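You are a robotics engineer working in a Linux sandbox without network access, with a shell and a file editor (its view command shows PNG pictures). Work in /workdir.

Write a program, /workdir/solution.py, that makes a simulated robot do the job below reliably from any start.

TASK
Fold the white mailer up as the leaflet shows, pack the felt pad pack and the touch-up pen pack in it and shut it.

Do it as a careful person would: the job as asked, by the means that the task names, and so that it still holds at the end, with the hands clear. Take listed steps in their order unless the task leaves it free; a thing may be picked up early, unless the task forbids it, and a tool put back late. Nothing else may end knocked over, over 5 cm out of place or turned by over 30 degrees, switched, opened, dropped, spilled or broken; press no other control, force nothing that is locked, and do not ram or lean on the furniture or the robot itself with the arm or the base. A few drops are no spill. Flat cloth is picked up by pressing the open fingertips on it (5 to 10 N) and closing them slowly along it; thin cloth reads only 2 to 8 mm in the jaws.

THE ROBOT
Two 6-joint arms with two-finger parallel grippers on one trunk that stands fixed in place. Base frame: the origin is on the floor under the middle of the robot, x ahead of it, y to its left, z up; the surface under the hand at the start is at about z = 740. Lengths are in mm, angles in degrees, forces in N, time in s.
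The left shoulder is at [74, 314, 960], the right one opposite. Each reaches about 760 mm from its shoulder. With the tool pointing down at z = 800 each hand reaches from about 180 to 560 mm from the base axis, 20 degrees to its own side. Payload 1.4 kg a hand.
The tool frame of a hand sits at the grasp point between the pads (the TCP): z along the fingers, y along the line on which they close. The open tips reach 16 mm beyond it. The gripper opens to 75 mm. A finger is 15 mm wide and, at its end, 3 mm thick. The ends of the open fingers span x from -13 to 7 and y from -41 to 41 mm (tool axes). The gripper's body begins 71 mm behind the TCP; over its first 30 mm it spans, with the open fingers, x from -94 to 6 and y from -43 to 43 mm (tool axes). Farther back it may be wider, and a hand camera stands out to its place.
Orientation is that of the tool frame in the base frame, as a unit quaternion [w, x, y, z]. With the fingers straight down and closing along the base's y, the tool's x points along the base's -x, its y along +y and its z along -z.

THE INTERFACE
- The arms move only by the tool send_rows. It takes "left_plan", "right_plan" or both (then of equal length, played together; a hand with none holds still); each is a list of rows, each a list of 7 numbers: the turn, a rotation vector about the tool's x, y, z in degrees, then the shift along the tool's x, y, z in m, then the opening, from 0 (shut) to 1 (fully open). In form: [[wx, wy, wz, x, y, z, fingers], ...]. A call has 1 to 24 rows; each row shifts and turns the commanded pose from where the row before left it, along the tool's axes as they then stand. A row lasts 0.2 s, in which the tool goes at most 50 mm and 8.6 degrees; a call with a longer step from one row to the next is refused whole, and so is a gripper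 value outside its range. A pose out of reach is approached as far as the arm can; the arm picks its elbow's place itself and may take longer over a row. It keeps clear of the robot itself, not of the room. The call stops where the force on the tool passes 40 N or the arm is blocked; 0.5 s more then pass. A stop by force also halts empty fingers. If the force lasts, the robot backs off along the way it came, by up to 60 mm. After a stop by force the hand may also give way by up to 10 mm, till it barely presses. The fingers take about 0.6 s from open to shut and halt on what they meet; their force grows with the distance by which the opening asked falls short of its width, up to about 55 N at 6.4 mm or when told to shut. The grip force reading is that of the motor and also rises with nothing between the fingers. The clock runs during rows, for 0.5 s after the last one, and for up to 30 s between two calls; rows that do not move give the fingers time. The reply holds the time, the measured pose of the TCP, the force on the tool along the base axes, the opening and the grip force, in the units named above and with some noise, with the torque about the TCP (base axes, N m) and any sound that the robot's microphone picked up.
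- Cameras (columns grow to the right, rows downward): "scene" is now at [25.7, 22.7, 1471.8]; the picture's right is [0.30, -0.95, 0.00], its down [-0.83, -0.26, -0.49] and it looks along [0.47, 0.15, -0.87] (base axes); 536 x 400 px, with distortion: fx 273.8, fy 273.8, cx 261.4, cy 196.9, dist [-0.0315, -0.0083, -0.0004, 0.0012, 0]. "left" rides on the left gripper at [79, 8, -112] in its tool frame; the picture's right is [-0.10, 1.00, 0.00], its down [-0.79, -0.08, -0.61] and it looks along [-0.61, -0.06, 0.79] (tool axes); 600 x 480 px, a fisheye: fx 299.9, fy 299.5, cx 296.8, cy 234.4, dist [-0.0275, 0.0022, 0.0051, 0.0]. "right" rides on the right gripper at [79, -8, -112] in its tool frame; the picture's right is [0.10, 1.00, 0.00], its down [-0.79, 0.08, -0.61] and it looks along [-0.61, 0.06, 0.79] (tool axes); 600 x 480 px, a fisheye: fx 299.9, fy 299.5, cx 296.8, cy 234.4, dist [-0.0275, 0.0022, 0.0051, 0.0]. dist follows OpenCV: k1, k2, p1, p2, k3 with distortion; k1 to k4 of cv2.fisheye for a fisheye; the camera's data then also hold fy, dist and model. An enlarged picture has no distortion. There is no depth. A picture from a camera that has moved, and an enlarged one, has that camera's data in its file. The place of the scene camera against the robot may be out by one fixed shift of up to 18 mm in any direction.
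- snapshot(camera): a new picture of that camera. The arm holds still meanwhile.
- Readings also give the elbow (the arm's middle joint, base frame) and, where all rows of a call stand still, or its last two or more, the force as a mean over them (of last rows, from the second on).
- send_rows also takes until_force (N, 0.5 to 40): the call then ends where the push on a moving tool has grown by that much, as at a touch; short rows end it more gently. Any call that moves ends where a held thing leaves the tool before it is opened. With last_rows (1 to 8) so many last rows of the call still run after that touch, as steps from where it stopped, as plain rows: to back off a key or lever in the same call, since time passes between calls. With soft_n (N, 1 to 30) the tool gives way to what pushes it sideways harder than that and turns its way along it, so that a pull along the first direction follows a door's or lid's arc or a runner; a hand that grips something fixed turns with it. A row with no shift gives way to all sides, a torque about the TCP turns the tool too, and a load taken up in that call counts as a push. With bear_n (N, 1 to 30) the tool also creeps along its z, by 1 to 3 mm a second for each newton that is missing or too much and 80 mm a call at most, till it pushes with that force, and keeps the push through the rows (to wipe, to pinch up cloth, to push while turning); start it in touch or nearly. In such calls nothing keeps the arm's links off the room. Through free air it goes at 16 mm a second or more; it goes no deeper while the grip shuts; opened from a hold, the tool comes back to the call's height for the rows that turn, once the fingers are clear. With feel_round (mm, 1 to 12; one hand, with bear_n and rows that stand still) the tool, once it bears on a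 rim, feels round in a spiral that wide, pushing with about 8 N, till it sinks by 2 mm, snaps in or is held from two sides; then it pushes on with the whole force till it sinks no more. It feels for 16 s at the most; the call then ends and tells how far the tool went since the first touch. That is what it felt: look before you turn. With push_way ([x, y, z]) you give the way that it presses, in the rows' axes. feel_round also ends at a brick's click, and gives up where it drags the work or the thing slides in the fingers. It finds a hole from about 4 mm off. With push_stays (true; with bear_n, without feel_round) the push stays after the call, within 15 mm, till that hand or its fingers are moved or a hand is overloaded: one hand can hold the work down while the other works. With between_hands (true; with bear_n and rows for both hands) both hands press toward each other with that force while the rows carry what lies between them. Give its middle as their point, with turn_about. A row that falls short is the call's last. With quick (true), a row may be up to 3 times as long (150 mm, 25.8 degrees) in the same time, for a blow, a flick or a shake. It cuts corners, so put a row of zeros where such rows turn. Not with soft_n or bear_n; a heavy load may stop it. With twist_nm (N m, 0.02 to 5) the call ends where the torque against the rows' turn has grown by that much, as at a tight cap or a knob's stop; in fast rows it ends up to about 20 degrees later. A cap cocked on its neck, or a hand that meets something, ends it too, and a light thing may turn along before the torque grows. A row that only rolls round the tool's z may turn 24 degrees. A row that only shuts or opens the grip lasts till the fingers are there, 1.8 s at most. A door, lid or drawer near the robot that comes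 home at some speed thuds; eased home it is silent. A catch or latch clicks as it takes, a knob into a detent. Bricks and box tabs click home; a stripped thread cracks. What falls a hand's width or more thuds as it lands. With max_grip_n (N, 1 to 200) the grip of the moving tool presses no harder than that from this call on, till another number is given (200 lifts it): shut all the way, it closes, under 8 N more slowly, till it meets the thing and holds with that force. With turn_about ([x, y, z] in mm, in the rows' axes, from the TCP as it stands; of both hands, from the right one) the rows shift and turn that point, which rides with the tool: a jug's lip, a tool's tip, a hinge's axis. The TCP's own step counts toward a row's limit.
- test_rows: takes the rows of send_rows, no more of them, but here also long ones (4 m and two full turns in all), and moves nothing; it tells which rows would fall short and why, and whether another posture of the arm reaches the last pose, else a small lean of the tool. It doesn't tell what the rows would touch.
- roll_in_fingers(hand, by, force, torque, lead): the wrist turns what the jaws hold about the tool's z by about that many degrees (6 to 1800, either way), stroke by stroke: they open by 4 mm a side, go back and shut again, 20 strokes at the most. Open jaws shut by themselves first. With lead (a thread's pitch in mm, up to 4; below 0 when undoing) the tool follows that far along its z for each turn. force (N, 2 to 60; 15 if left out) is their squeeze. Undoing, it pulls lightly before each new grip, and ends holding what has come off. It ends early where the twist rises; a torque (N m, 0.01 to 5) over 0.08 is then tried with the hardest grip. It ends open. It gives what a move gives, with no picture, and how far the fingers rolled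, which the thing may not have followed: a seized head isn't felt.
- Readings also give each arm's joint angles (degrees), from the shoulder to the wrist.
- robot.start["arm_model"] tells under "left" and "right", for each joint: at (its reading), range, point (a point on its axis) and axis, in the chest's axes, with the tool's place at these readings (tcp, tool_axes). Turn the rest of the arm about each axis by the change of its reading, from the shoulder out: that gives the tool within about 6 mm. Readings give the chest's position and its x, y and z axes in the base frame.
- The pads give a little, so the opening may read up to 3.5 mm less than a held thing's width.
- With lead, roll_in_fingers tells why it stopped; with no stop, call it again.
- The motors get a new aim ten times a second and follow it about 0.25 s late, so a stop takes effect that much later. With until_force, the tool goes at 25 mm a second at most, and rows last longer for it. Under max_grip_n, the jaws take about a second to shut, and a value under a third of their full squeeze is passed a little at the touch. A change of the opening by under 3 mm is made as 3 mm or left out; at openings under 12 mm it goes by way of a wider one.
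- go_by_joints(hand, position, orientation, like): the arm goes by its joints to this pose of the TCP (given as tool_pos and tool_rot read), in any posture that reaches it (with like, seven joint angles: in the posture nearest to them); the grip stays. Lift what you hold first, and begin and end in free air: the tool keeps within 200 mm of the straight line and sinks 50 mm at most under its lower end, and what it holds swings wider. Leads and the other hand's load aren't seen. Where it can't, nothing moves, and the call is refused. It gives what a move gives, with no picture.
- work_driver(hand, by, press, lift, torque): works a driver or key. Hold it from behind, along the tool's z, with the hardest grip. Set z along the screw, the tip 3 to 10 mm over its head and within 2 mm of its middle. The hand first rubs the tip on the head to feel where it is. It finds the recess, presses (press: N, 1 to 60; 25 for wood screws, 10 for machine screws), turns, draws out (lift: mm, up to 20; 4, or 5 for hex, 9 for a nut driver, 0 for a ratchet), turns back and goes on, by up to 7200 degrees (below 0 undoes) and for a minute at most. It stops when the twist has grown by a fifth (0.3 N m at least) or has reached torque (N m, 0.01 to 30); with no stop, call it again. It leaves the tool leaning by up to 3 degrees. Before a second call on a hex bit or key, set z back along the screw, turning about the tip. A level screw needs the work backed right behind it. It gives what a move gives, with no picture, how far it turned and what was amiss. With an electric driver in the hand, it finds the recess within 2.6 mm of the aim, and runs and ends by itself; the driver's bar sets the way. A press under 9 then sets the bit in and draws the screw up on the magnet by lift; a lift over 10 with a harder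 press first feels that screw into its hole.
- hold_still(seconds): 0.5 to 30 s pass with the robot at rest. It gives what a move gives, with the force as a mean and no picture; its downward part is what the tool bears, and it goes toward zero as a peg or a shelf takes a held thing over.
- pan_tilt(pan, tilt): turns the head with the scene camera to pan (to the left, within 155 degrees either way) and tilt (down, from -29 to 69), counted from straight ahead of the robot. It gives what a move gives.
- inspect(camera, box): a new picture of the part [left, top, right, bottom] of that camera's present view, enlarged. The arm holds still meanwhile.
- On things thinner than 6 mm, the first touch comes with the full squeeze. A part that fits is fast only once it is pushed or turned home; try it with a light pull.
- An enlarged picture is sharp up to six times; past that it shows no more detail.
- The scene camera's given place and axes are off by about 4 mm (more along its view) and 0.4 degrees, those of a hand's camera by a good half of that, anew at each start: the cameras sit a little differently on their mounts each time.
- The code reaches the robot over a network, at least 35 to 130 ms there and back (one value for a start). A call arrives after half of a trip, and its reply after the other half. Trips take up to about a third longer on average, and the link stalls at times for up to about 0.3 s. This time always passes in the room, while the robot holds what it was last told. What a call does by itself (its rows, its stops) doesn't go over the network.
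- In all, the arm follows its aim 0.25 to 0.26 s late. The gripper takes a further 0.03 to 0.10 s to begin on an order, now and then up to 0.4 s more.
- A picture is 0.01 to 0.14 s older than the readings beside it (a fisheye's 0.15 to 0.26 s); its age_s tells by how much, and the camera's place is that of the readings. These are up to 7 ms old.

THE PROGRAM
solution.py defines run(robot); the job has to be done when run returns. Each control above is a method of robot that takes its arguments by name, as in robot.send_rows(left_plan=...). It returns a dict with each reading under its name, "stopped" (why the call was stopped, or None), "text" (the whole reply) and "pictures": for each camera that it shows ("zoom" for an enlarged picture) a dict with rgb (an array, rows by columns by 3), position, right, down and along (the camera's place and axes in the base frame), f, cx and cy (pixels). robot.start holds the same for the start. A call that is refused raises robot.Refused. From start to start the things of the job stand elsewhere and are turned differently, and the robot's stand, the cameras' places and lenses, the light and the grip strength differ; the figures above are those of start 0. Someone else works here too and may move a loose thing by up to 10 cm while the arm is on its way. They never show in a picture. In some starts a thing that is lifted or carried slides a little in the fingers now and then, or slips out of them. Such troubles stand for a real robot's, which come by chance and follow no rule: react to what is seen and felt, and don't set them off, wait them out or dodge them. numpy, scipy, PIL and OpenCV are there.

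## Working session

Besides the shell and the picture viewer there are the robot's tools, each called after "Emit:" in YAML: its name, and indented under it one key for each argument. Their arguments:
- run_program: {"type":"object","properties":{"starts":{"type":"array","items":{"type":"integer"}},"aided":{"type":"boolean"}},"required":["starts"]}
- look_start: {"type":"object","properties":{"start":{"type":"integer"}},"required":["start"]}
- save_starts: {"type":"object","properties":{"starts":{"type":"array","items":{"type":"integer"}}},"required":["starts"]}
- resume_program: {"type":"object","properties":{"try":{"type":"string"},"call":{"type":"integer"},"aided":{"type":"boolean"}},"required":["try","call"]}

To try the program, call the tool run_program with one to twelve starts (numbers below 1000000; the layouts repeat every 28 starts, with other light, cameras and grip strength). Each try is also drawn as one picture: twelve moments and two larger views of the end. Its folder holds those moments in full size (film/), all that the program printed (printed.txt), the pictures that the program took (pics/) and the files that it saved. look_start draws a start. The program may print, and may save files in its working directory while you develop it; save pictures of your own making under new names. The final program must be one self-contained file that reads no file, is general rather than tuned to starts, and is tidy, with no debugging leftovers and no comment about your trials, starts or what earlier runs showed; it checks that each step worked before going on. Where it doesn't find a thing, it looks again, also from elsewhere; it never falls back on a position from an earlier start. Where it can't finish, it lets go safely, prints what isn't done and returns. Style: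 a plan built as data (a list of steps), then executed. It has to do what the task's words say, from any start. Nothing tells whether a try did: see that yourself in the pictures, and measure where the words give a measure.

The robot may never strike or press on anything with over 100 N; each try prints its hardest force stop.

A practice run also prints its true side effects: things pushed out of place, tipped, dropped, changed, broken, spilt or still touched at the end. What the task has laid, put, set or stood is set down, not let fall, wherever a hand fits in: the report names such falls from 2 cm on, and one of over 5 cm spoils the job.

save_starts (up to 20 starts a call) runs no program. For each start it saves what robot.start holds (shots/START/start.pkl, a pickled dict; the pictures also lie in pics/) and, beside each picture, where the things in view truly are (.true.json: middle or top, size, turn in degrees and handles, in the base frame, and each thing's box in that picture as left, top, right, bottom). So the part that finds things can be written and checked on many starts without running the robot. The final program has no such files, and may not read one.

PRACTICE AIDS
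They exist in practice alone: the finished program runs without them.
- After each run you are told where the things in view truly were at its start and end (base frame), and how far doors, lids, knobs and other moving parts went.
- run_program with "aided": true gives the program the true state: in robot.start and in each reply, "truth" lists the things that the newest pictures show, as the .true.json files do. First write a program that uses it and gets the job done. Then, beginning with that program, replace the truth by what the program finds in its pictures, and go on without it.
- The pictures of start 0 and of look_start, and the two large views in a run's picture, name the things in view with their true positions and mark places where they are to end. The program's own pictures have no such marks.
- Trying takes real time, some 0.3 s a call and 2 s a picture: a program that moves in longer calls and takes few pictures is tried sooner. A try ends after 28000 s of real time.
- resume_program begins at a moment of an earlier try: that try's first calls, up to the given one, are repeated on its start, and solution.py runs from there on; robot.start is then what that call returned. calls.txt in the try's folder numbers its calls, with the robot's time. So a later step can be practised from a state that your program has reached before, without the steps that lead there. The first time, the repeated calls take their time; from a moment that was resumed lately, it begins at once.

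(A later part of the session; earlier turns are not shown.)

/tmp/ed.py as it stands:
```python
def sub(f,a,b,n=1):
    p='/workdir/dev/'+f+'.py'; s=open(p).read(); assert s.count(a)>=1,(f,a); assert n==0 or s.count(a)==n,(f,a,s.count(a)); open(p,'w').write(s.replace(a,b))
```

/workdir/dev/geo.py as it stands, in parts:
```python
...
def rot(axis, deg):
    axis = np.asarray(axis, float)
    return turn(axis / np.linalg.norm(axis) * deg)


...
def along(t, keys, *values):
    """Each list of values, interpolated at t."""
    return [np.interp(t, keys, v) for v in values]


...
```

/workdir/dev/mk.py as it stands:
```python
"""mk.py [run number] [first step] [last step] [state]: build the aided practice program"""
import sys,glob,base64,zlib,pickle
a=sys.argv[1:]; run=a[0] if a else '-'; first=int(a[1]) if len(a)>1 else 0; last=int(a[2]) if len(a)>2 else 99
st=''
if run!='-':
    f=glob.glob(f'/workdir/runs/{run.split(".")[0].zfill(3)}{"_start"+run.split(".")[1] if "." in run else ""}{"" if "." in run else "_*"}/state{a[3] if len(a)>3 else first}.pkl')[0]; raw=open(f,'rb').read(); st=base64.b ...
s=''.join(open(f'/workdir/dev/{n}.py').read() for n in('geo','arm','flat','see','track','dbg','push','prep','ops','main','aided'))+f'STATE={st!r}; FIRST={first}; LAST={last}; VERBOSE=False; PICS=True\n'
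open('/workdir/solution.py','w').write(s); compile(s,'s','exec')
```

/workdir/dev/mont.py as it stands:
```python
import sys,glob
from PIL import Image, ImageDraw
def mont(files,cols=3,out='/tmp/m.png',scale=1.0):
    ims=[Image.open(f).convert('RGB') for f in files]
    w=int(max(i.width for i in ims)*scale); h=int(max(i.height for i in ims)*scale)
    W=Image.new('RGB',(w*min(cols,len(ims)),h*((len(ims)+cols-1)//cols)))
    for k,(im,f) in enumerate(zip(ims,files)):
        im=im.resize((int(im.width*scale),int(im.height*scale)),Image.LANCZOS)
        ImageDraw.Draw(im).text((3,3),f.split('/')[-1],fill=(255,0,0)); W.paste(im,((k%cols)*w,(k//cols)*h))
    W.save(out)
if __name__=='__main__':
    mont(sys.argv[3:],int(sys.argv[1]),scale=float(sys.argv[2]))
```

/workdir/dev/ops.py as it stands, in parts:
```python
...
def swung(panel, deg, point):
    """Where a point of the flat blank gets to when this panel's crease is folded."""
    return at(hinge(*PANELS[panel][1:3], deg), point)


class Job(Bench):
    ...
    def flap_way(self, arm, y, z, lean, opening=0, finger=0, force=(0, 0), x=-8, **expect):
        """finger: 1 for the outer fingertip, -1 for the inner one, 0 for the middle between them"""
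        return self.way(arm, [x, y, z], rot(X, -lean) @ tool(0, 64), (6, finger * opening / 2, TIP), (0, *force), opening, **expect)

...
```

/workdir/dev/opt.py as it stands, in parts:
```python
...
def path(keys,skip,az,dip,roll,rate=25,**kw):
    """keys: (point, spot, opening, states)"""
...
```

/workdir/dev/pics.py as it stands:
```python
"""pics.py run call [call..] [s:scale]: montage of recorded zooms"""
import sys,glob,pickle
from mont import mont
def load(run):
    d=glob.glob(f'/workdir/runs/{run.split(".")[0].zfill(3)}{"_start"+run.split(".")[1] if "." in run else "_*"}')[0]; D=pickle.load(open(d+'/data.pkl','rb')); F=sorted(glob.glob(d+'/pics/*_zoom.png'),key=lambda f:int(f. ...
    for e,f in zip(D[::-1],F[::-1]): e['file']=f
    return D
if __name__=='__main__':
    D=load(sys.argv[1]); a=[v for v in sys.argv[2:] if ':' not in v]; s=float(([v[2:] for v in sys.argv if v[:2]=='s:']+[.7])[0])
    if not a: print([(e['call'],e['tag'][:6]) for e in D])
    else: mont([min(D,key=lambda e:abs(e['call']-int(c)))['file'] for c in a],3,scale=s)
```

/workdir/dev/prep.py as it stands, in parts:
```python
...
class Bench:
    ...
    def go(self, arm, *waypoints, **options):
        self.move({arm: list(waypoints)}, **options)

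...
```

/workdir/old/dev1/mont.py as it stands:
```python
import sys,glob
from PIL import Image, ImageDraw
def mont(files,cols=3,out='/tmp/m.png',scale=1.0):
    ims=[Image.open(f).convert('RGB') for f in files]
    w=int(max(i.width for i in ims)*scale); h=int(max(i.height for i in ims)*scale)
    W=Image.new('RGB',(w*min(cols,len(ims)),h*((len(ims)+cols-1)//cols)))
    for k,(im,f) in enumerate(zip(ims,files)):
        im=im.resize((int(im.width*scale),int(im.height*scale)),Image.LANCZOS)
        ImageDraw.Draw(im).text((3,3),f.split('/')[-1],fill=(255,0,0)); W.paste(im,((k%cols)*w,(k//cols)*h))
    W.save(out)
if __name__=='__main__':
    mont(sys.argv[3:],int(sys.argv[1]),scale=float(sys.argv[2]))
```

```bash
cd /workdir; cat runs/104_start13/log.txt | cut -c1-130 | sed -n 12,70p
```

```text
  297 push:  | r[ -6 -95  17]w2
  303 look [437.6 106.1] 1.8 q0.90 front=87 back=87 ro=6 rt=10 ri=31
== roll the right flap over try 1 (19) call 303
  304 under: front=86 rfe=88 | r[  -4 -184   12]w0
  306 up: ro=4 rt=40 | r[ -4 -96  57]w0
  308 open:  | r[ -5 -80  72]w48
  310 over:  | r[ -8 -84  54]w51
  312 down:  | r[ -4 -83  26]w27
  313 pinch: rfe=90 | r[ -3 -87  27]w2
  314 rock: front=85 rfe=91 @430,117,741 y3 | r[  0 -87  30]w6
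  315 pull: front=82 rfe=89 | r[ -2 -90  32]w2
  316 push: front=90 rfe=88 | r[ -2 -91  22]w2
  317 push:  | r[ -4 -92  19]w2
  318 push: rfe=87 | r[ -5 -94  18]w2
  324 look [437.7 105.1] 2.9 q0.90 front=87 back=87 rw=-2 ro=9 rt=17 ri=41
== roll the right flap over try 2 (19) call 324
  325 under: front=86 rfe=88 | r[  -3 -184   12]w0
  327 up: rt=42 | r[ -3 -96  57]w0
  329 open:  | r[ -4 -80  73]w48
  331 over:  | r[ -7 -84  54]w51
  333 down:  | r[ -5 -83  26]w27
  334 pinch: rfe=90 | r[ -2 -87  29]w2
  335 rock: back=86 rfe=91 | r[ -1 -87  31]w6
  336 pull: front=83 rfe=90 y4 | r[ -2 -89  32]w2
  337 push: front=91 rfe=88 | r[ -2 -90  22]w2
  338 push:  | r[ -5 -92  19]w2
  339 push:  | r[ -5 -93  17]w2
  345 look [437.7 104.7] 3.5 q0.90 front=87 back=86 ro=9 rt=20 ri=41
== roll the right flap over try 3 (19) call 345
  346 under: front=86 | r[  -4 -182   12]w0
  348 up: ro=3 rt=43 | r[ -4 -97  57]w0
  350 open:  | r[ -3 -79  73]w48
  352 over:  | r[ -7 -85  54]w51
  354 down:  | r[ -5 -83  27]w27
  355 pinch: rfe=90 | r[ -2 -87  29]w2
  356 rock: front=85 rfe=91 | r[  0 -87  32]w6
  357 pull: front=83 rfe=90 | r[ -3 -88  33]w2
  358 push: front=91 rbe=97 rfe=88 | r[ -3 -89  23]w2
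  359 push: back=87 rfe=89 | r[ -4 -91  21]w2
  360 push: rbe=98 | r[ -5 -91  19]w2
  366 look [437.9 104.7] 3.7 q0.90 front=87 back=86 ro=9 rt=22 ri=41
== roll the right flap over try 4 (19) call 366
  367 under: front=86 rbe=97 | r[  -3 -184   14]w0
  369 up: ri=24 rt=45 | r[ -4 -97  57]w0
  371 open:  | r[ -5 -81  74]w48
  373 over:  | r[ -8 -85  55]w51
  375 down:  | r[ -3 -83  27]w27
  376 pinch:  | r[ -3 -87  28]w2
  377 rock: back=86 front=85 rfe=90 @430,115,741 y5 | r[  0 -88  31]w5
  378 pull: front=81 rfe=89 | r[ -2 -91  32]w2
  379 push: front=91 rfe=87 | r[ -1 -92  22]w2
  380 push: front=93 rfe=86 | r[ -1 -93  19]w2
  381 push:  | r[ -4 -94  16]w2
  387 look [437.3 103.5] 5.2 q0.90 front=87 back=86 rw=-2 ro=9 rt=22 ri=42
== roll the right flap over try 5 (19) call 387
  389 drawn: front=86 rfe=87 @429,125,741 | l[-5 25  0]w0
  390 look [436.4 113.3] 5.1 q0.91 front=87 back=85 ro=9 rt=26 ri=39 OFF [-0.8  0.2 -0.2] ro=3
  391 under:  | r[  -3 -183   13]w0
  393 up: ri=23 ro=4 rt=46 @429,126,741 | r[ -4 -96  60]w0
```

```bash
cd /workdir; cat runs/104_start13/log.txt | cut -c1-130 | sed -n 1,11p; cd dev; python pics.py 104.13 286 288 303 306 308 310 s:.55
```

```text
== roll the right flap over try 0 (19) call 283
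  284 under: back=88 front=86 lbe=91 lfe=90 rbe=96 rfe=97 ri=23 rt=23 @431,120,741 y0 t0 | r[  -3 -185   11]w0
  286 up: rt=22 | r[ -3 -86  87]w0
  287 open: rfe=96 | r[ -4 -90  74]w46
  289 over:  | r[ -6 -85  55]w50
  291 down:  | r[ -4 -84  24]w27
  292 pinch: rfe=89 | r[ -3 -88  27]w2
  293 rock: back=87 front=85 rfe=90 @430,118,741 y2 | r[  0 -89  30]w6
  294 pull: front=81 rfe=89 | r[ -3 -91  31]w2
  295 push: front=90 rfe=87 | r[ -3 -92  22]w2
  296 push:  | r[ -4 -93  20]w2
```

View /tmp/m.png

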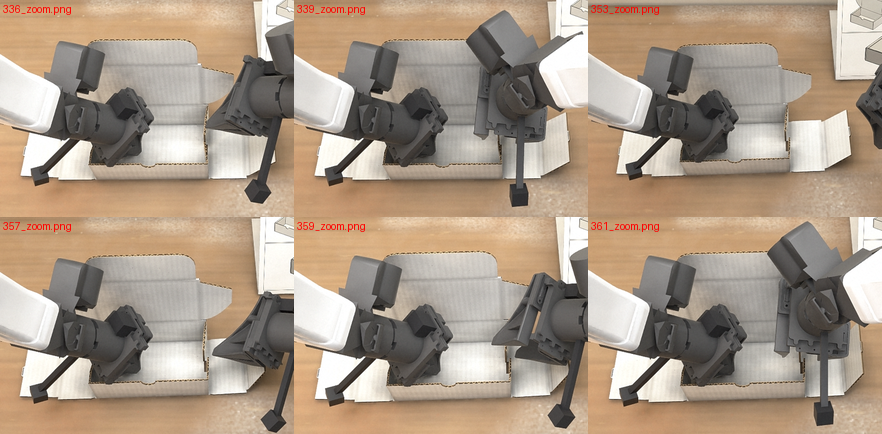

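```bash
cd /workdir; python - <<'E'
import sys; sys.path.insert(0,'/tmp')
from ed import sub
sub('ops',"""            _, y, z = swung('left outer', a, [0, np.interp(a, [15, 50], [173, 143]), 0])
            return self.flap_way(arm, y, z, 58, force=(rot(X, a) @ [0, 0, 2])[1:], my_outer=min(a, 90))
""","""            r, inward = along(a, [6, 30, 50], [161, 153, 143], [3, 1.5, 0])
            _, y, z = swung('left outer', a, [0, r, 0])
            return self.flap_way(arm, y, z, 58, force=(rot(X, a) @ [0, -inward, 2])[1:], my_outer=min(a, 90))
""")
sub('ops',"""self.flap_way(arm, 180, 7, 58, my_top=45), speed=12)
        self.log('under')
        self.go(arm, *map(peg, range(15, 88, 8)), speed=8, rest=2)
""","""self.flap_way(arm, 185, 5, 58, my_top=40), speed=12)
        self.go(arm, self.flap_way(arm, 163, 3, 58, force=(-4, -1.5), my_top=45), speed=6, rest=2)
        self.log('under')
        self.go(arm, *map(peg, (8, 14, 20, 26)), speed=4, rest=1)
        self.log('26')
        self.go(arm, *map(peg, range(31, 88, 8)), speed=7, rest=2)
""")
E
python dev/mk.py 102.13 19 22
```

```text
102_start13 call 283
```

Emit:
resume_program:
  try: "102_start13"
  call: 283
  aided: true

```text
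start 13: the program ran to its end; ended at 862 s after 65 calls; force stops 0; side effects: ck box is still touched; ck box front is still touched; picture: runs/105_start13/film.png
truly, at the start (base frame, mm): white mailer middle [454.0, 77.0, 741.0], turned -79.0 degrees; felt pad pack middle [354.0, -207.0, 748.0], turned 121.0 degrees; white mailer inside top [458.0, 77.0, 743.0], turned -79.0 degrees; touch-up pen pack middle [402.0, 353.0, 748.0], turned -169.0 degrees; white mailer right front ear middle [397.0, -49.0, 741.0], turned to -0.0 degrees (shut 90.0, open 0.0); white mailer front wall middle [375.0, 62.0, 741.0], turned to 0.0 degrees (shut 90.0, open 0.0); white mailer left front ear middle [355.0, 172.0, 741.0], turned to -0.0 degrees (shut 90.0, open 0.0); white mailer left inner wall middle [419.0, 260.0, 741.0], turned to -0.0 degrees (shut 90.0, open 0.0); white mailer left wall top middle [424.0, 229.0, 741.0], turned to -0.0 degrees (shut 90.0, open 0.0); white mailer right outer wall middle [477.0, -44.0, 741.0], turned to -0.0 degrees (shut 90.0, open 0.0); white mailer left outer wall middle [431.0, 197.0, 741.0], turned to -0.0 degrees (shut 90.0, open 0.0); white mailer right wall top middle [483.0, -75.0, 741.0], turned to -0.0 degrees (shut 90.0, open 0.0); white mailer right inner wall middle [489.0, -106.0, 741.0], turned to -0.0 degrees (shut 90.0, open 0.0); white mailer left back ear middle [510.0, 202.0, 741.0], turned to 0.0 degrees (shut 90.0, open 0.0); white mailer right back ear middle [553.0, -19.0, 741.0], turned to 0.0 degrees (shut 90.0, open 0.0); white mailer back wall middle [533.0, 92.0, 741.0], turned to -0.0 degrees (shut 90.0, open 0.0)
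truly, at the end (base frame, mm): white mailer middle [431.0, 118.0, 741.0], turned -90.0 degrees; felt pad pack middle [400.0, -278.0, 748.0], turned 121.0 degrees; white mailer inside top [435.0, 118.0, 743.0], turned -90.0 degrees; touch-up pen pack middle [404.0, 497.0, 748.0], turned -167.0 degrees; white mailer front wall middle [378.0, 118.0, 770.0], turned to 87.8 degrees (shut 90.0, open 0.0); white mailer right inner wall middle [431.0, 32.0, 772.0], turned to 98.7 degrees (shut 90.0, open 0.0); white mailer right front ear middle [401.0, 28.0, 770.0], turned to 89.4 degrees (shut 90.0, open 0.0); white mailer right outer wall middle [431.0, 25.0, 771.0], turned to 89.6 degrees (shut 90.0, open 0.0); white mailer right wall top middle [431.0, 28.0, 800.0], turned to 80.5 degrees (shut 90.0, open 0.0); white mailer back wall middle [482.0, 119.0, 771.0], turned to 89.3 degrees (shut 90.0, open 0.0); white mailer lid middle [483.0, 119.0, 849.0], turned to 0.8 degrees (shut 90.0, open 0.0); white mailer left inner wall middle [430.0, 205.0, 772.0], turned to 97.7 degrees (shut 90.0, open 0.0); white mailer left front ear middle [400.0, 208.0, 770.0], turned to 89.4 degrees (shut 90.0, open 0.0); white mailer left outer wall middle [430.0, 212.0, 771.0], turned to 89.6 degrees (shut 90.0, open 0.0); white mailer right lid wing middle [483.0, 15.0, 850.0], turned to 0.2 degrees (shut 90.0, open 0.0); white mailer left wall top middle [430.0, 209.0, 800.0], turned to 81.5 degrees (shut 90.0, open 0.0)
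truly, parts that move: white mailer right front ear turns from 90 (shut) to 0 (open) degrees: -0 at the start, -0 to 96.6 on the way, 89.4 at the end; white mailer front wall turns from 90 (shut) to 0 (open) degrees: 0 at the start, 0 to 88.5 on the way, 87.8 at the end; white mailer left front ear turns from 90 (shut) to 0 (open) degrees: -0 at the start, -0 to 91.3 on the way, 89.4 at the end; white mailer left inner wall turns from 90 (shut) to 0 (open) degrees: -0 at the start, -0 to 110.5 on the way, 97.7 at the end; white mailer left wall top turns from 90 (shut) to 0 (open) degrees: -0 at the start, -0 to 98.3 on the way, 81.5 at the end; white mailer right outer wall turns from 90 (shut) to 0 (open) degrees: -0 at the start, -0 to 90.4 on the way, 89.6 at the end; white mailer left outer wall turns from 90 (shut) to 0 (open) degrees: -0 at the start, -0 to 90.5 on the way, 89.6 at the end; white mailer right wall top turns from 90 (shut) to 0 (open) degrees: -0 at the start, -0 to 84.1 on the way, 80.5 at the end
end call 348 looks off: 0 back=89 front=88 rfe=89 rbe=89 ro=90 lbe=91 rt=80 lo=90 ri=99 li=98 lfe=89 lt=98
```

```bash
cd /workdir; cat runs/105_start13/log.txt | cut -c1-130 | head -48
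```

```text
== roll the right flap over try 0 (19) call 283
  285 under: back=88 front=86 lbe=91 lfe=90 rbe=96 rfe=97 ri=24 rt=24 @431,120,741 y0 t0 | r[  -6 -165    7]w0
  286 26: ri=29 ro=18 rt=38 | r[  -3 -152   31]w0
  288 up: rfe=96 ri=24 ro=86 rt=25 | r[ -3 -96  59]w0
  290 open: ri=27 ro=85 rt=28 | r[ -5 -82  73]w48
  292 over: ri=47 ro=84 rt=50 | r[ -4 -79  58]w51
  294 down: rbe=89 rfe=89 ri=67 ro=88 rt=84 | r[ -2 -80  29]w27
  295 pinch: rbe=90 rfe=90 ri=99 ro=90 rt=72 | r[ -2 -85  29]w14
  296 rock: ri=114 rt=58 | r[ -1 -87  31]w14
  297 pull: ri=119 rt=60 | r[ -1 -88  31]w9
  298 push: ri=118 rt=62 | r[ -4 -90  27]w9
  299 push: ri=104 rt=76 | r[ -7 -92  22]w9
    300 {'heard': 'click'} None
  300 push: front=88 ri=99 rt=81 | r[ -8 -94  17]w9
  306 look [437.6 108.2] 0.0 q0.89 front=90 back=87 lid=2 ro=90 rt=81 ri=98
== lift the left flap try 0 (20) call 306
  311 held: front=87 rbe=89 rfe=89 rt=80 @431,119,741 | r[-11 -31  -3]w0
  312 look [438.1 107.7] -0.0 q0.92 front=88 back=88 lt=-2
  317 touch tip [-30.3 209.   -3.5] F[ 0.  4. 17.]:  | l[-25 174  11]w75
  322 edge tip [-26.8 207.4   9.8] F[ 0.  7. -0.]: back=89 li=3 lo=3 lt=3 | l[-21 173  24]w75
  324 lifted tip [-33.4 158.2  51.5] F[0. 2. 0.]: li=11 lo=24 lt=33 | l[-28 124  66]w75
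  327 look [437.9 107.4] 0.0 q0.92 front=88 back=89 lt=17 lo=7
== roll the left flap over try 0 (21) call 327
  329 under: li=3 lo=15 lt=19 | l[ -7 161   3]w0
  330 26: li=2 lo=29 lt=18 | l[ -5 148  29]w0
  332 up: lo=88 lt=15 | l[-3 96 52]w0
  334 open: front=88 lfe=91 li=10 lo=90 lt=35 @431,118,741 | l[-2 81 68]w48
  336 over: li=12 lt=79 | l[-3 77 55]w51
  338 down: li=54 lt=98 | l[-2 79 25]w27
  339 pinch: lbe=89 lfe=89 li=65 lo=89 lt=96 | l[-1 81 25]w20
  340 rock: li=95 lt=76 | l[ 0 86 28]w15
  341 pull: lbe=90 lfe=90 li=110 lo=90 lt=70 | l[-1 88 29]w9
    342 {'heard': 'click'} None
  342 push: li=99 lt=82 | l[-5 88 24]w9
  348 look [438.3 106.3] 0.3 q0.92 lid=2 lo=90 lt=81 li=98
```

```bash
cd /workdir; python - <<'E'
import sys; sys.path.insert(0,'/tmp')
from ed import sub
sub('ops',"[161, 153, 143], [3, 1.5, 0]","[161, 153, 140], [3, 1.5, 0]")
sub('ops',"""self.flap_way(arm, 101, 49, 58, 14, 1, (-2, 0)), self.flap_way(arm, 97, 48, 56, 26, 1, (-2, 0)),
                self.flap_way(arm, 97, 48, 48, 48, 1""","""self.flap_way(arm, 102, 46, 58, 16, 1, (-2, 0)), self.flap_way(arm, 98, 46, 56, 28, 1, (-2, 0)),
                self.flap_way(arm, 97, 46, 48, 48, 1""")
sub('ops',"""            self.go(arm, self.flap_way(arm, 88, 25, lean, 0, force=(0, pull)), rest=2)
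            self.log('rock')
""","""            if arm.width > 15.5 or lean > 12:
                self.go(arm, self.flap_way(arm, 88, 25, lean, 0, force=(0, pull)), rest=2)
                self.log('rock')
""")
sub('ops',"for force in (16, 24, 30):","for force in (16, 24, 30, 34):")
E
python dev/mk.py - 0
```

```text
(no output)
```

Emit:
run_program:
  starts: [39,41,31,35]
  aided: true

```text
start 39: the program ran to its end; ended at 1189 s after 528 calls; force stops 0; side effects: none; picture: runs/106_start39/film.png
truly, at the start (base frame, mm): white mailer middle [454.0, 28.0, 741.0], turned -64.0 degrees; felt pad pack middle [450.0, -252.0, 748.0], turned -102.0 degrees; white mailer inside top [457.0, 29.0, 743.0], turned -64.0 degrees; touch-up pen pack middle [579.0, 401.0, 748.0], turned 61.0 degrees; white mailer front wall middle [381.0, -7.0, 741.0], turned to 0.0 degrees (shut 90.0, open 0.0); white mailer right front ear middle [431.0, -108.0, 741.0], turned to -0.0 degrees (shut 90.0, open 0.0); white mailer left front ear middle [334.0, 95.0, 741.0], turned to -0.0 degrees (shut 90.0, open 0.0); white mailer right outer wall middle [507.0, -83.0, 741.0], turned to -0.0 degrees (shut 90.0, open 0.0); white mailer right wall top middle [520.0, -112.0, 741.0], turned to -0.0 degrees (shut 90.0, open 0.0); white mailer left outer wall middle [401.0, 138.0, 741.0], turned to -0.0 degrees (shut 90.0, open 0.0); white mailer right inner wall middle [534.0, -140.0, 741.0], turned to -0.0 degrees (shut 90.0, open 0.0); white mailer left wall top middle [387.0, 167.0, 741.0], turned to -0.0 degrees (shut 90.0, open 0.0); white mailer left inner wall middle [373.0, 196.0, 741.0], turned to -0.0 degrees (shut 90.0, open 0.0); white mailer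 back wall middle [526.0, 63.0, 741.0], turned to -0.0 degrees (shut 90.0, open 0.0); white mailer right back ear middle [573.0, -40.0, 741.0], turned to 0.0 degrees (shut 90.0, open 0.0); white mailer left back ear middle [476.0, 163.0, 741.0], turned to 0.0 degrees (shut 90.0, open 0.0)
truly, at the end (base frame, mm): white mailer middle [452.0, 47.0, 741.0], turned -88.0 degrees; touch-up pen pack middle [439.0, 45.0, 751.0], turned -89.0 degrees; white mailer left wall top middle [449.0, 137.0, 800.0], turned to 82.1 degrees (shut 90.0, open 0.0); white mailer right wall top middle [455.0, -43.0, 800.0], turned to 80.6 degrees (shut 90.0, open 0.0); white mailer left front ear middle [419.0, 136.0, 769.0], turned to 89.4 degrees (shut 90.0, open 0.0); white mailer right front ear middle [425.0, -44.0, 769.0], turned to 89.4 degrees (shut 90.0, open 0.0); white mailer left outer wall middle [448.0, 141.0, 771.0], turned to 89.6 degrees (shut 90.0, open 0.0); white mailer right outer wall middle [455.0, -46.0, 771.0], turned to 89.6 degrees (shut 90.0, open 0.0); white mailer left inner wall middle [449.0, 134.0, 772.0], turned to 97.1 degrees (shut 90.0, open 0.0); white mailer right inner wall middle [454.0, -39.0, 772.0], turned to 98.6 degrees (shut 90.0, open 0.0); white mailer left lid wing middle [450.0, 127.0, 776.0], turned to 96.1 degrees (shut 90.0, open 0.0); white mailer right lid wing middle [455.0, -32.0, 776.0], turned to 96.2 degrees (shut 90.0, open 0.0); white mailer lid middle [452.0, 47.0, 797.0], turned to 91.4 degrees (shut 90.0, open 0.0); white mailer front wall middle [400.0, 46.0, 770.0], turned to 89.3 degrees (shut 90.0, open 0.0); white mailer tuck flap middle [403.0, 46.0, 769.0], turned to 88.1 degrees (shut 90.0, open 0.0); white mailer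 back wall middle [502.0, 49.0, 771.0], turned to 91.2 degrees (shut 90.0, open 0.0)
truly, parts that move: white mailer front wall turns from 90 (shut) to 0 (open) degrees: 0 at the start, 0 to 146.6 on the way, 89.3 at the end; white mailer right front ear turns from 90 (shut) to 0 (open) degrees: -0 at the start, -27.9 to 172 on the way, 89.4 at the end; white mailer left front ear turns from 90 (shut) to 0 (open) degrees: -0 at the start, -27.9 to 170.1 on the way, 89.4 at the end; white mailer right outer wall turns from 90 (shut) to 0 (open) degrees: -0 at the start, -0.2 to 90.6 on the way, 89.6 at the end; white mailer right wall top turns from 90 (shut) to 0 (open) degrees: -0 at the start, -0.6 to 97.8 on the way, 80.6 at the end; white mailer left outer wall turns from 90 (shut) to 0 (open) degrees: -0 at the start, -0 to 90.4 on the way, 89.6 at the end; white mailer right inner wall turns from 90 (shut) to 0 (open) degrees: -0 at the start, -0.5 to 110.5 on the way, 98.6 at the end; white mailer left wall top turns from 90 (shut) to 0 (open) degrees: -0 at the start, -0 to 97.5 on the way, 82.1 at the end
again 18
pack the pen pack: stopped in row 10 (left hand): the held thing left the tool; the commanded pose is now the measured one
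again 23
end call 528 looks off: 2 back=91 front=89 lid=91 rfe=89 lbe=89 ro=90 rbe=89 lw=96 rw=96 tuck=92 rt=81 lo=90 ri=99 li=97 lfe=89 lt=82

start 41: the program ran to its end; ended at 1248 s after 532 calls; force stops 0; side effects: none; picture: runs/106_start41/film.png
truly, at the start (base frame, mm): white mailer middle [454.0, 77.0, 741.0], turned -79.0 degrees; felt pad pack middle [354.0, -207.0, 748.0], turned 121.0 degrees; white mailer inside top [458.0, 77.0, 743.0], turned -79.0 degrees; touch-up pen pack middle [402.0, 353.0, 748.0], turned -169.0 degrees; white mailer right front ear middle [397.0, -49.0, 741.0], turned to -0.0 degrees (shut 90.0, open 0.0); white mailer right wall top middle [483.0, -75.0, 741.0], turned to -0.0 degrees (shut 90.0, open 0.0); white mailer right outer wall middle [477.0, -44.0, 741.0], turned to -0.0 degrees (shut 90.0, open 0.0); white mailer front wall middle [375.0, 62.0, 741.0], turned to 0.0 degrees (shut 90.0, open 0.0); white mailer right inner wall middle [489.0, -106.0, 741.0], turned to -0.0 degrees (shut 90.0, open 0.0); white mailer right back ear middle [553.0, -19.0, 741.0], turned to 0.0 degrees (shut 90.0, open 0.0); white mailer left front ear middle [355.0, 172.0, 741.0], turned to -0.0 degrees (shut 90.0, open 0.0); white mailer back wall middle [533.0, 92.0, 741.0], turned to -0.0 degrees (shut 90.0, open 0.0); white mailer left outer wall middle [431.0, 197.0, 741.0], turned to -0.0 degrees (shut 90.0, open 0.0); white mailer right lid wing middle [630.0, 6.0, 741.0], turned to 0.0 degrees (shut 90.0, open 0.0); white mailer left inner wall middle [419.0, 260.0, 741.0], turned to -0.0 degrees (shut 90.0, open 0.0); white mailer left wall top middle [424.0, 229.0, 741.0], turned to -0.0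 degrees (shut 90.0, open 0.0)
truly, at the end (base frame, mm): white mailer middle [451.0, 95.0, 741.0], turned -90.0 degrees; touch-up pen pack middle [438.0, 98.0, 751.0], turned 89.0 degrees; white mailer left wall top middle [452.0, 185.0, 800.0], turned to 80.4 degrees (shut 90.0, open 0.0); white mailer right wall top middle [451.0, 5.0, 800.0], turned to 84.7 degrees (shut 90.0, open 0.0); white mailer left front ear middle [423.0, 185.0, 769.0], turned to 89.4 degrees (shut 90.0, open 0.0); white mailer right front ear middle [422.0, 5.0, 769.0], turned to 89.4 degrees (shut 90.0, open 0.0); white mailer left outer wall middle [452.0, 189.0, 771.0], turned to 89.6 degrees (shut 90.0, open 0.0); white mailer right outer wall middle [451.0, 2.0, 771.0], turned to 89.5 degrees (shut 90.0, open 0.0); white mailer left inner wall middle [452.0, 182.0, 772.0], turned to 98.8 degrees (shut 90.0, open 0.0); white mailer left lid wing middle [453.0, 176.0, 776.0], turned to 93.3 degrees (shut 90.0, open 0.0); white mailer right inner wall middle [451.0, 9.0, 772.0], turned to 94.6 degrees (shut 90.0, open 0.0); white mailer right lid wing middle [452.0, 16.0, 776.0], turned to 96.8 degrees (shut 90.0, open 0.0); white mailer lid middle [452.0, 95.0, 797.0], turned to 91.4 degrees (shut 90.0, open 0.0); white mailer front wall middle [400.0, 95.0, 770.0], turned to 89.2 degrees (shut 90.0, open 0.0); white mailer tuck flap middle [403.0, 95.0, 769.0], turned to 88.2 degrees (shut 90.0, open 0.0); white mailer back wall middle [502.0, 95.0, 771.0], turned to 91.2 degrees (shut 90.0, open 0.0)
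truly, parts that move: white mailer right front ear turns from 90 (shut) to 0 (open) degrees: -0 at the start, -22.8 to 172 on the way, 89.4 at the end; white mailer right wall top turns from 90 (shut) to 0 (open) degrees: -0 at the start, -0.4 to 98.1 on the way, 84.7 at the end; white mailer right outer wall turns from 90 (shut) to 0 (open) degrees: -0 at the start, -0.8 to 90.6 on the way, 89.5 at the end; white mailer front wall turns from 90 (shut) to 0 (open) degrees: 0 at the start, 0 to 144.5 on the way, 89.2 at the end; white mailer right inner wall turns from 90 (shut) to 0 (open) degrees: -0 at the start, -0 to 110.9 on the way, 94.6 at the end; white mailer right back ear turns from 90 (shut) to 0 (open) degrees: 0 at the start, -25.1 to 172 on the way, 89.4 at the end; white mailer left front ear turns from 90 (shut) to 0 (open) degrees: -0 at the start, -22.8 to 170 on the way, 89.4 at the end; white mailer back wall turns from 90 (shut) to 0 (open) degrees: -0 at the start, -0 to 146.8 on the way, 91.2 at the end
again 6
pack the felt pad pack: the fingers missed the felt pad pack
again 22
end call 532 looks off: 2 back=91 front=89 lid=91 rfe=89 rbe=89 lbe=89 rw=97 ro=90 lw=93 tuck=91 rt=85 lo=90 lt=80 ri=95 li=99 lfe=89

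start 31: the program ran to its end; ended at 1247 s after 546 calls; force stops 0; side effects: none; picture: runs/106_start31/film.png
truly, at the start (base frame, mm): white mailer middle [491.0, -15.0, 741.0], turned -90.0 degrees; felt pad pack middle [324.0, -464.0, 748.0], turned 105.0 degrees; white mailer inside top [495.0, -15.0, 743.0], turned -90.0 degrees; touch-up pen pack middle [476.0, 286.0, 748.0], turned -143.0 degrees; white mailer left front ear middle [413.0, 98.0, 741.0], turned to -0.0 degrees (shut 90.0, open 0.0); white mailer right front ear middle [411.0, -127.0, 741.0], turned to -0.0 degrees (shut 90.0, open 0.0); white mailer front wall middle [411.0, -15.0, 741.0], turned to 0.0 degrees (shut 90.0, open 0.0); white mailer right inner wall middle [490.0, -201.0, 741.0], turned to -0.0 degrees (shut 90.0, open 0.0); white mailer right wall top middle [490.0, -170.0, 741.0], turned to -0.0 degrees (shut 90.0, open 0.0); white mailer left outer wall middle [492.0, 107.0, 741.0], turned to -0.0 degrees (shut 90.0, open 0.0); white mailer right outer wall middle [490.0, -138.0, 741.0], turned to -0.0 degrees (shut 90.0, open 0.0); white mailer left wall top middle [492.0, 140.0, 741.0], turned to -0.0 degrees (shut 90.0, open 0.0); white mailer left inner wall middle [492.0, 171.0, 741.0], turned to -0.0 degrees (shut 90.0, open 0.0); white mailer right back ear middle [569.0, -128.0, 741.0], turned to 0.0 degrees (shut 90.0, open 0.0); white mailer left back ear middle [571.0, 97.0, 741.0], turned to 0.0 degrees (shut 90.0, open 0.0); white mailer back wall middle [572.0, -16.0, 741.0], turned to -0.0 degrees (shut 90.0, open 0.0)
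truly, at the end (base frame, mm): white mailer middle [451.0, 30.0, 741.0], turned -86.0 degrees; touch-up pen pack middle [436.0, 31.0, 751.0], turned 90.0 degrees; white mailer left wall top middle [445.0, 120.0, 800.0], turned to 80.9 degrees (shut 90.0, open 0.0); white mailer right wall top middle [457.0, -60.0, 800.0], turned to 80.9 degrees (shut 90.0, open 0.0); white mailer left front ear middle [416.0, 118.0, 769.0], turned to 89.5 degrees (shut 90.0, open 0.0); white mailer right front ear middle [427.0, -62.0, 769.0], turned to 89.5 degrees (shut 90.0, open 0.0); white mailer left outer wall middle [445.0, 123.0, 771.0], turned to 89.6 degrees (shut 90.0, open 0.0); white mailer right outer wall middle [457.0, -63.0, 771.0], turned to 89.6 degrees (shut 90.0, open 0.0); white mailer left inner wall middle [446.0, 116.0, 772.0], turned to 98.3 degrees (shut 90.0, open 0.0); white mailer left lid wing middle [447.0, 111.0, 776.0], turned to 92.5 degrees (shut 90.0, open 0.0); white mailer right inner wall middle [456.0, -56.0, 772.0], turned to 98.3 degrees (shut 90.0, open 0.0); white mailer right lid wing middle [457.0, -50.0, 776.0], turned to 94.6 degrees (shut 90.0, open 0.0); white mailer lid middle [451.0, 30.0, 797.0], turned to 91.4 degrees (shut 90.0, open 0.0); white mailer front wall middle [399.0, 27.0, 770.0], turned to 89.3 degrees (shut 90.0, open 0.0); white mailer tuck flap middle [402.0, 27.0, 769.0], turned to 88.1 degrees (shut 90.0, open 0.0); white mailer back wall middle [502.0, 33.0, 771.0], turned to 91.2 degrees (shut 90.0, open 0.0)
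truly, parts that move: white mailer left front ear turns from 90 (shut) to 0 (open) degrees: -0 at the start, -27.9 to 172 on the way, 89.5 at the end; white mailer right front ear turns from 90 (shut) to 0 (open) degrees: -0 at the start, -27.9 to 172 on the way, 89.5 at the end; white mailer front wall turns from 90 (shut) to 0 (open) degrees: 0 at the start, 0 to 146.9 on the way, 89.3 at the end; white mailer right inner wall turns from 90 (shut) to 0 (open) degrees: -0 at the start, -0 to 110.4 on the way, 98.3 at the end; white mailer right wall top turns from 90 (shut) to 0 (open) degrees: -0 at the start, -0.4 to 98.6 on the way, 80.9 at the end; white mailer left outer wall turns from 90 (shut) to 0 (open) degrees: -0 at the start, -0 to 90.4 on the way, 89.6 at the end; white mailer right outer wall turns from 90 (shut) to 0 (open) degrees: -0 at the start, -1.1 to 90.6 on the way, 89.6 at the end; white mailer left wall top turns from 90 (shut) to 0 (open) degrees: -0 at the start, -0 to 98.3 on the way, 80.9 at the end
end call 546 looks off: 1 back=91 front=89 lid=91 rfe=90 rbe=89 ro=90 lbe=89 rw=95 lw=92 tuck=93 rt=81 lo=90 ri=98 li=98 lfe=90 lt=81

start 35: the program ran to its end; ended at 1236 s after 596 calls; force stops 0; side effects: none; picture: runs/106_start35/film.png
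truly, at the start (base frame, mm): white mailer middle [498.0, 96.0, 741.0], turned 123.0 degrees; felt pad pack middle [422.0, -271.0, 748.0], turned -177.0 degrees; white mailer inside top [494.0, 94.0, 743.0], turned 123.0 degrees; touch-up pen pack middle [623.0, 360.0, 748.0], turned -136.0 degrees; white mailer tuck flap middle [300.0, -31.0, 741.0], turned to -0.0 degrees (shut 90.0, open 0.0); white mailer lid middle [363.0, 10.0, 741.0], turned to -0.0 degrees (shut 90.0, open 0.0); white mailer left lid wing middle [419.0, -77.0, 741.0], turned to 0.0 degrees (shut 90.0, open 0.0); white mailer right lid wing middle [307.0, 97.0, 741.0], turned to 0.0 degrees (shut 90.0, open 0.0); white mailer back wall middle [430.0, 52.0, 741.0], turned to -0.0 degrees (shut 90.0, open 0.0); white mailer left back ear middle [492.0, -41.0, 741.0], turned to 0.0 degrees (shut 90.0, open 0.0); white mailer right back ear middle [370.0, 148.0, 741.0], turned to 0.0 degrees (shut 90.0, open 0.0); white mailer right inner wall middle [397.0, 253.0, 741.0], turned to 0.0 degrees (shut 90.0, open 0.0); white mailer left outer wall middle [564.0, -7.0, 741.0], turned to -0.0 degrees (shut 90.0, open 0.0); white mailer left wall top middle [581.0, -34.0, 741.0], turned to -0.0 degrees (shut 90.0, open 0.0); white mailer right wall top middle [414.0, 226.0, 741.0], turned to -0.0 degrees (shut 90.0, open 0.0); white mailer right outer wall middle [431.0, 199.0, 741.0], turned to -0.0 degrees (shut 90.0, open 0.0)
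truly, at the end (base frame, mm): white mailer middle [462.0, 56.0, 741.0], turned -95.0 degrees; touch-up pen pack middle [446.0, 57.0, 751.0], turned 84.0 degrees; white mailer right wall top middle [455.0, -34.0, 800.0], turned to 81.8 degrees (shut 90.0, open 0.0); white mailer left wall top middle [470.0, 146.0, 800.0], turned to 80.0 degrees (shut 90.0, open 0.0); white mailer right front ear middle [426.0, -32.0, 769.0], turned to 89.4 degrees (shut 90.0, open 0.0); white mailer left front ear middle [441.0, 148.0, 769.0], turned to 89.5 degrees (shut 90.0, open 0.0); white mailer right outer wall middle [455.0, -37.0, 771.0], turned to 89.6 degrees (shut 90.0, open 0.0); white mailer left outer wall middle [470.0, 149.0, 771.0], turned to 89.6 degrees (shut 90.0, open 0.0); white mailer right inner wall middle [455.0, -30.0, 772.0], turned to 97.5 degrees (shut 90.0, open 0.0); white mailer left inner wall middle [470.0, 142.0, 773.0], turned to 99.2 degrees (shut 90.0, open 0.0); white mailer left lid wing middle [470.0, 136.0, 776.0], turned to 94.9 degrees (shut 90.0, open 0.0); white mailer right lid wing middle [457.0, -24.0, 776.0], turned to 96.1 degrees (shut 90.0, open 0.0); white mailer lid middle [463.0, 56.0, 797.0], turned to 91.4 degrees (shut 90.0, open 0.0); white mailer front wall middle [411.0, 60.0, 770.0], turned to 89.3 degrees (shut 90.0, open 0.0); white mailer tuck flap middle [414.0, 60.0, 769.0], turned to 88.1 degrees (shut 90.0, open 0.0); white mailer back wall middle [513.0, 51.0, 771.0], turned to 91.2 degrees (shut 90.0, open 0.0)
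truly, parts that move: white mailer tuck flap turns from 90 (shut) to 0 (open) degrees: -0 at the start, -0.1 to 156.7 on the way, 88.1 at the end; white mailer lid turns from 90 (shut) to 0 (open) degrees: -0 at the start, -0 to 91.5 on the way, 91.4 at the end; white mailer left lid wing turns from 90 (shut) to 0 (open) degrees: 0 at the start, -13.1 to 161.9 on the way, 94.9 at the end; white mailer right lid wing turns from 90 (shut) to 0 (open) degrees: 0 at the start, 0 to 163.9 on the way, 96.1 at the end; white mailer back wall turns from 90 (shut) to 0 (open) degrees: -0 at the start, -0 to 147 on the way, 91.2 at the end; white mailer left back ear turns from 90 (shut) to 0 (open) degrees: 0 at the start, -25.8 to 171.5 on the way, 89.5 at the end; white mailer right back ear turns from 90 (shut) to 0 (open) degrees: 0 at the start, -25.8 to 172 on the way, 89.4 at the end; white mailer right inner wall turns from 90 (shut) to 0 (open) degrees: 0 at the start, 0 to 110.7 on the way, 97.5 at the end
end call 596 looks off: 3 back=91 front=89 lid=91 rfe=89 lbe=90 ro=90 rbe=89 lw=95 rw=96 rt=82 tuck=91 lo=90 ri=98 li=99 lfe=90 lt=80
```

```bash
cd /workdir; for s in 39 41 31 35; do echo "--- $s"; grep -E 'OFF|trouble|try [1-9]|stopped|thud|crack' runs/106_start$s/log.txt | cut -c1-190; done; echo; grep -A8 'lift the right flap try 0' runs/106_start39/log.txt | cut -c1-150; sed -n '/pack the pen pack try 0/,/fold the tuck/p' runs/106_start39/log.txt | cut -c1-170
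```

```text
--- 39
== lift the right flap try 1 (18) call 309
    420 {} stopped in row 10 (left hand): the held thing left the tool; the commanded pose is now the measured one
  421 trouble stopped in row 10 (left hand): the held thing left the tool; the commanded pose is now the measured one:  | l[-33 352  25]w15
== pack the pen pack try 1 (23) call 428
  511 look [447.7  57.6] 2.1 q0.82 lid=33 tuck=97 OFF [-0.4 -0.5  0.3] tuck=125 tuck=125
  515 look [448.2  57. ] 2.4 q0.89 lid=87 tuck=140 OFF [-1.  -1.1  0.3] lid=70 tuck=115 lid=70 tuck=115
--- 41
== raise the front wall try 1 (6) call 149
  411 trouble the fingers missed the felt pad pack:  | r[ -39 -382  103]w75
== pack the felt pad pack try 1 (22) call 412
  517 look [445.6  81.6] -0.5 q0.86 lid=65 tuck=140 OFF [-0.8 -0.7  0.1] lid=49 lid=49
  519 look [447.6  81.8] -0.2 q0.87 tuck=131 lid=83 OFF [-1.   0.3  0.6] lid=70
--- 31
    75 {'the right forearm leant on something, up to 16 N': ''} stopped in row 6 (right hand): the arm was blocked; the commanded pose is now the measured one
    85 {'the right forearm leant on something, up to 15 N': ''} stopped in row 7 (right hand): the arm was blocked; the commanded pose is now the measured one
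  208 look [438.9  21.6] 1.3 q0.96 front=107 back=40 OFF [-0.2 -0.2  0.2] front=104
--- 35
  263 look [438.2  72.5] -0.5 q0.88 front=57 back=40 OFF [-0.2 -0.5  0. ] front=60 front=60
  581 look [445.3  63.1] -4.3 q0.85 lid=64 tuck=131 OFF [-0.7 -0.1  0.1] lid=53 lid=53
  583 look [448.3  62.5] -4.3 q0.85 tuck=140 lid=86 OFF [-0.7 -0.5  0.1] lid=71

== lift the right flap try 0 (18) call 291
  293 held: back=87 @448,51,741 | l[-9 25 -1]w0
  294 look [445.2  62.1] -1.0 q0.92 front=88 back=87 ri=-2 ro=2
  299 touch tip [ -29.5 -208.8   -3.6] F[-1. -5. 15.]:  | r[ -25 -174   11]w75
  304 edge tip [ -27.2 -207.    10.1] F[ 0. -4. -1.]: ri=3 ro=2 rt=4 | r[ -22 -172   25]w75
  306 lifted tip [ -25.4 -152.2   55.6] F[-2. -2.  1.]:  | r[ -20 -118   71]w75
  309 look [445.5  62.3] -1.1 q0.92 front=88 back=87 ro=2
== lift the right flap try 1 (18) call 309
  314 touch tip [ -28.4 -208.8   -3.7] F[-2. -3. 15.]:  | r[ -24 -172    5]w75
== pack the pen pack try 0 (23) call 410
  pen pack [414.6 470.2] 62
  415 seen [-2.3  1.4  0. ]:  | l[-41 389  77]w75
  417 still [0.2 2.5]:  | l[-44 391  34]w75
  419 gripped:  | l[-44 391   8]w27
    420 {} stopped in row 10 (left hand): the held thing left the tool; the commanded pose is now the measured one
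  421 trouble stopped in row 10 (left hand): the held thing left the tool; the commanded pose is now the measured one:  | l[-33 352  25]w15
  428 look [449.6  61. ] 0.9 q0.92 
== pack the pen pack try 1 (23) call 428
  431 fel [  3. -59.]..[49. 14.]:  | 
  pen pack [449.7 416. ] 50
  435 seen [-1.2  1.1  0. ]:  | l[-11 336  77]w74
  437 still [0.9 0.9]:  | l[-11 338  33]w74
  439 gripped:  | l[-11 338   7]w27
  443 in:  | l[-20  20  38]w27
  445 set: @451,50,741 | l[-15  18  23]w27
  450 look [445.2  61.7] 2.5 q0.88 
  451 fel [  4. -59.]..[49. 14.] pen [-28. -56.]..[ 3. 56.]: @447,51,741 y2 | l[-19 214 120]w35
== fold the tuck in try 0 (24) call 451
```

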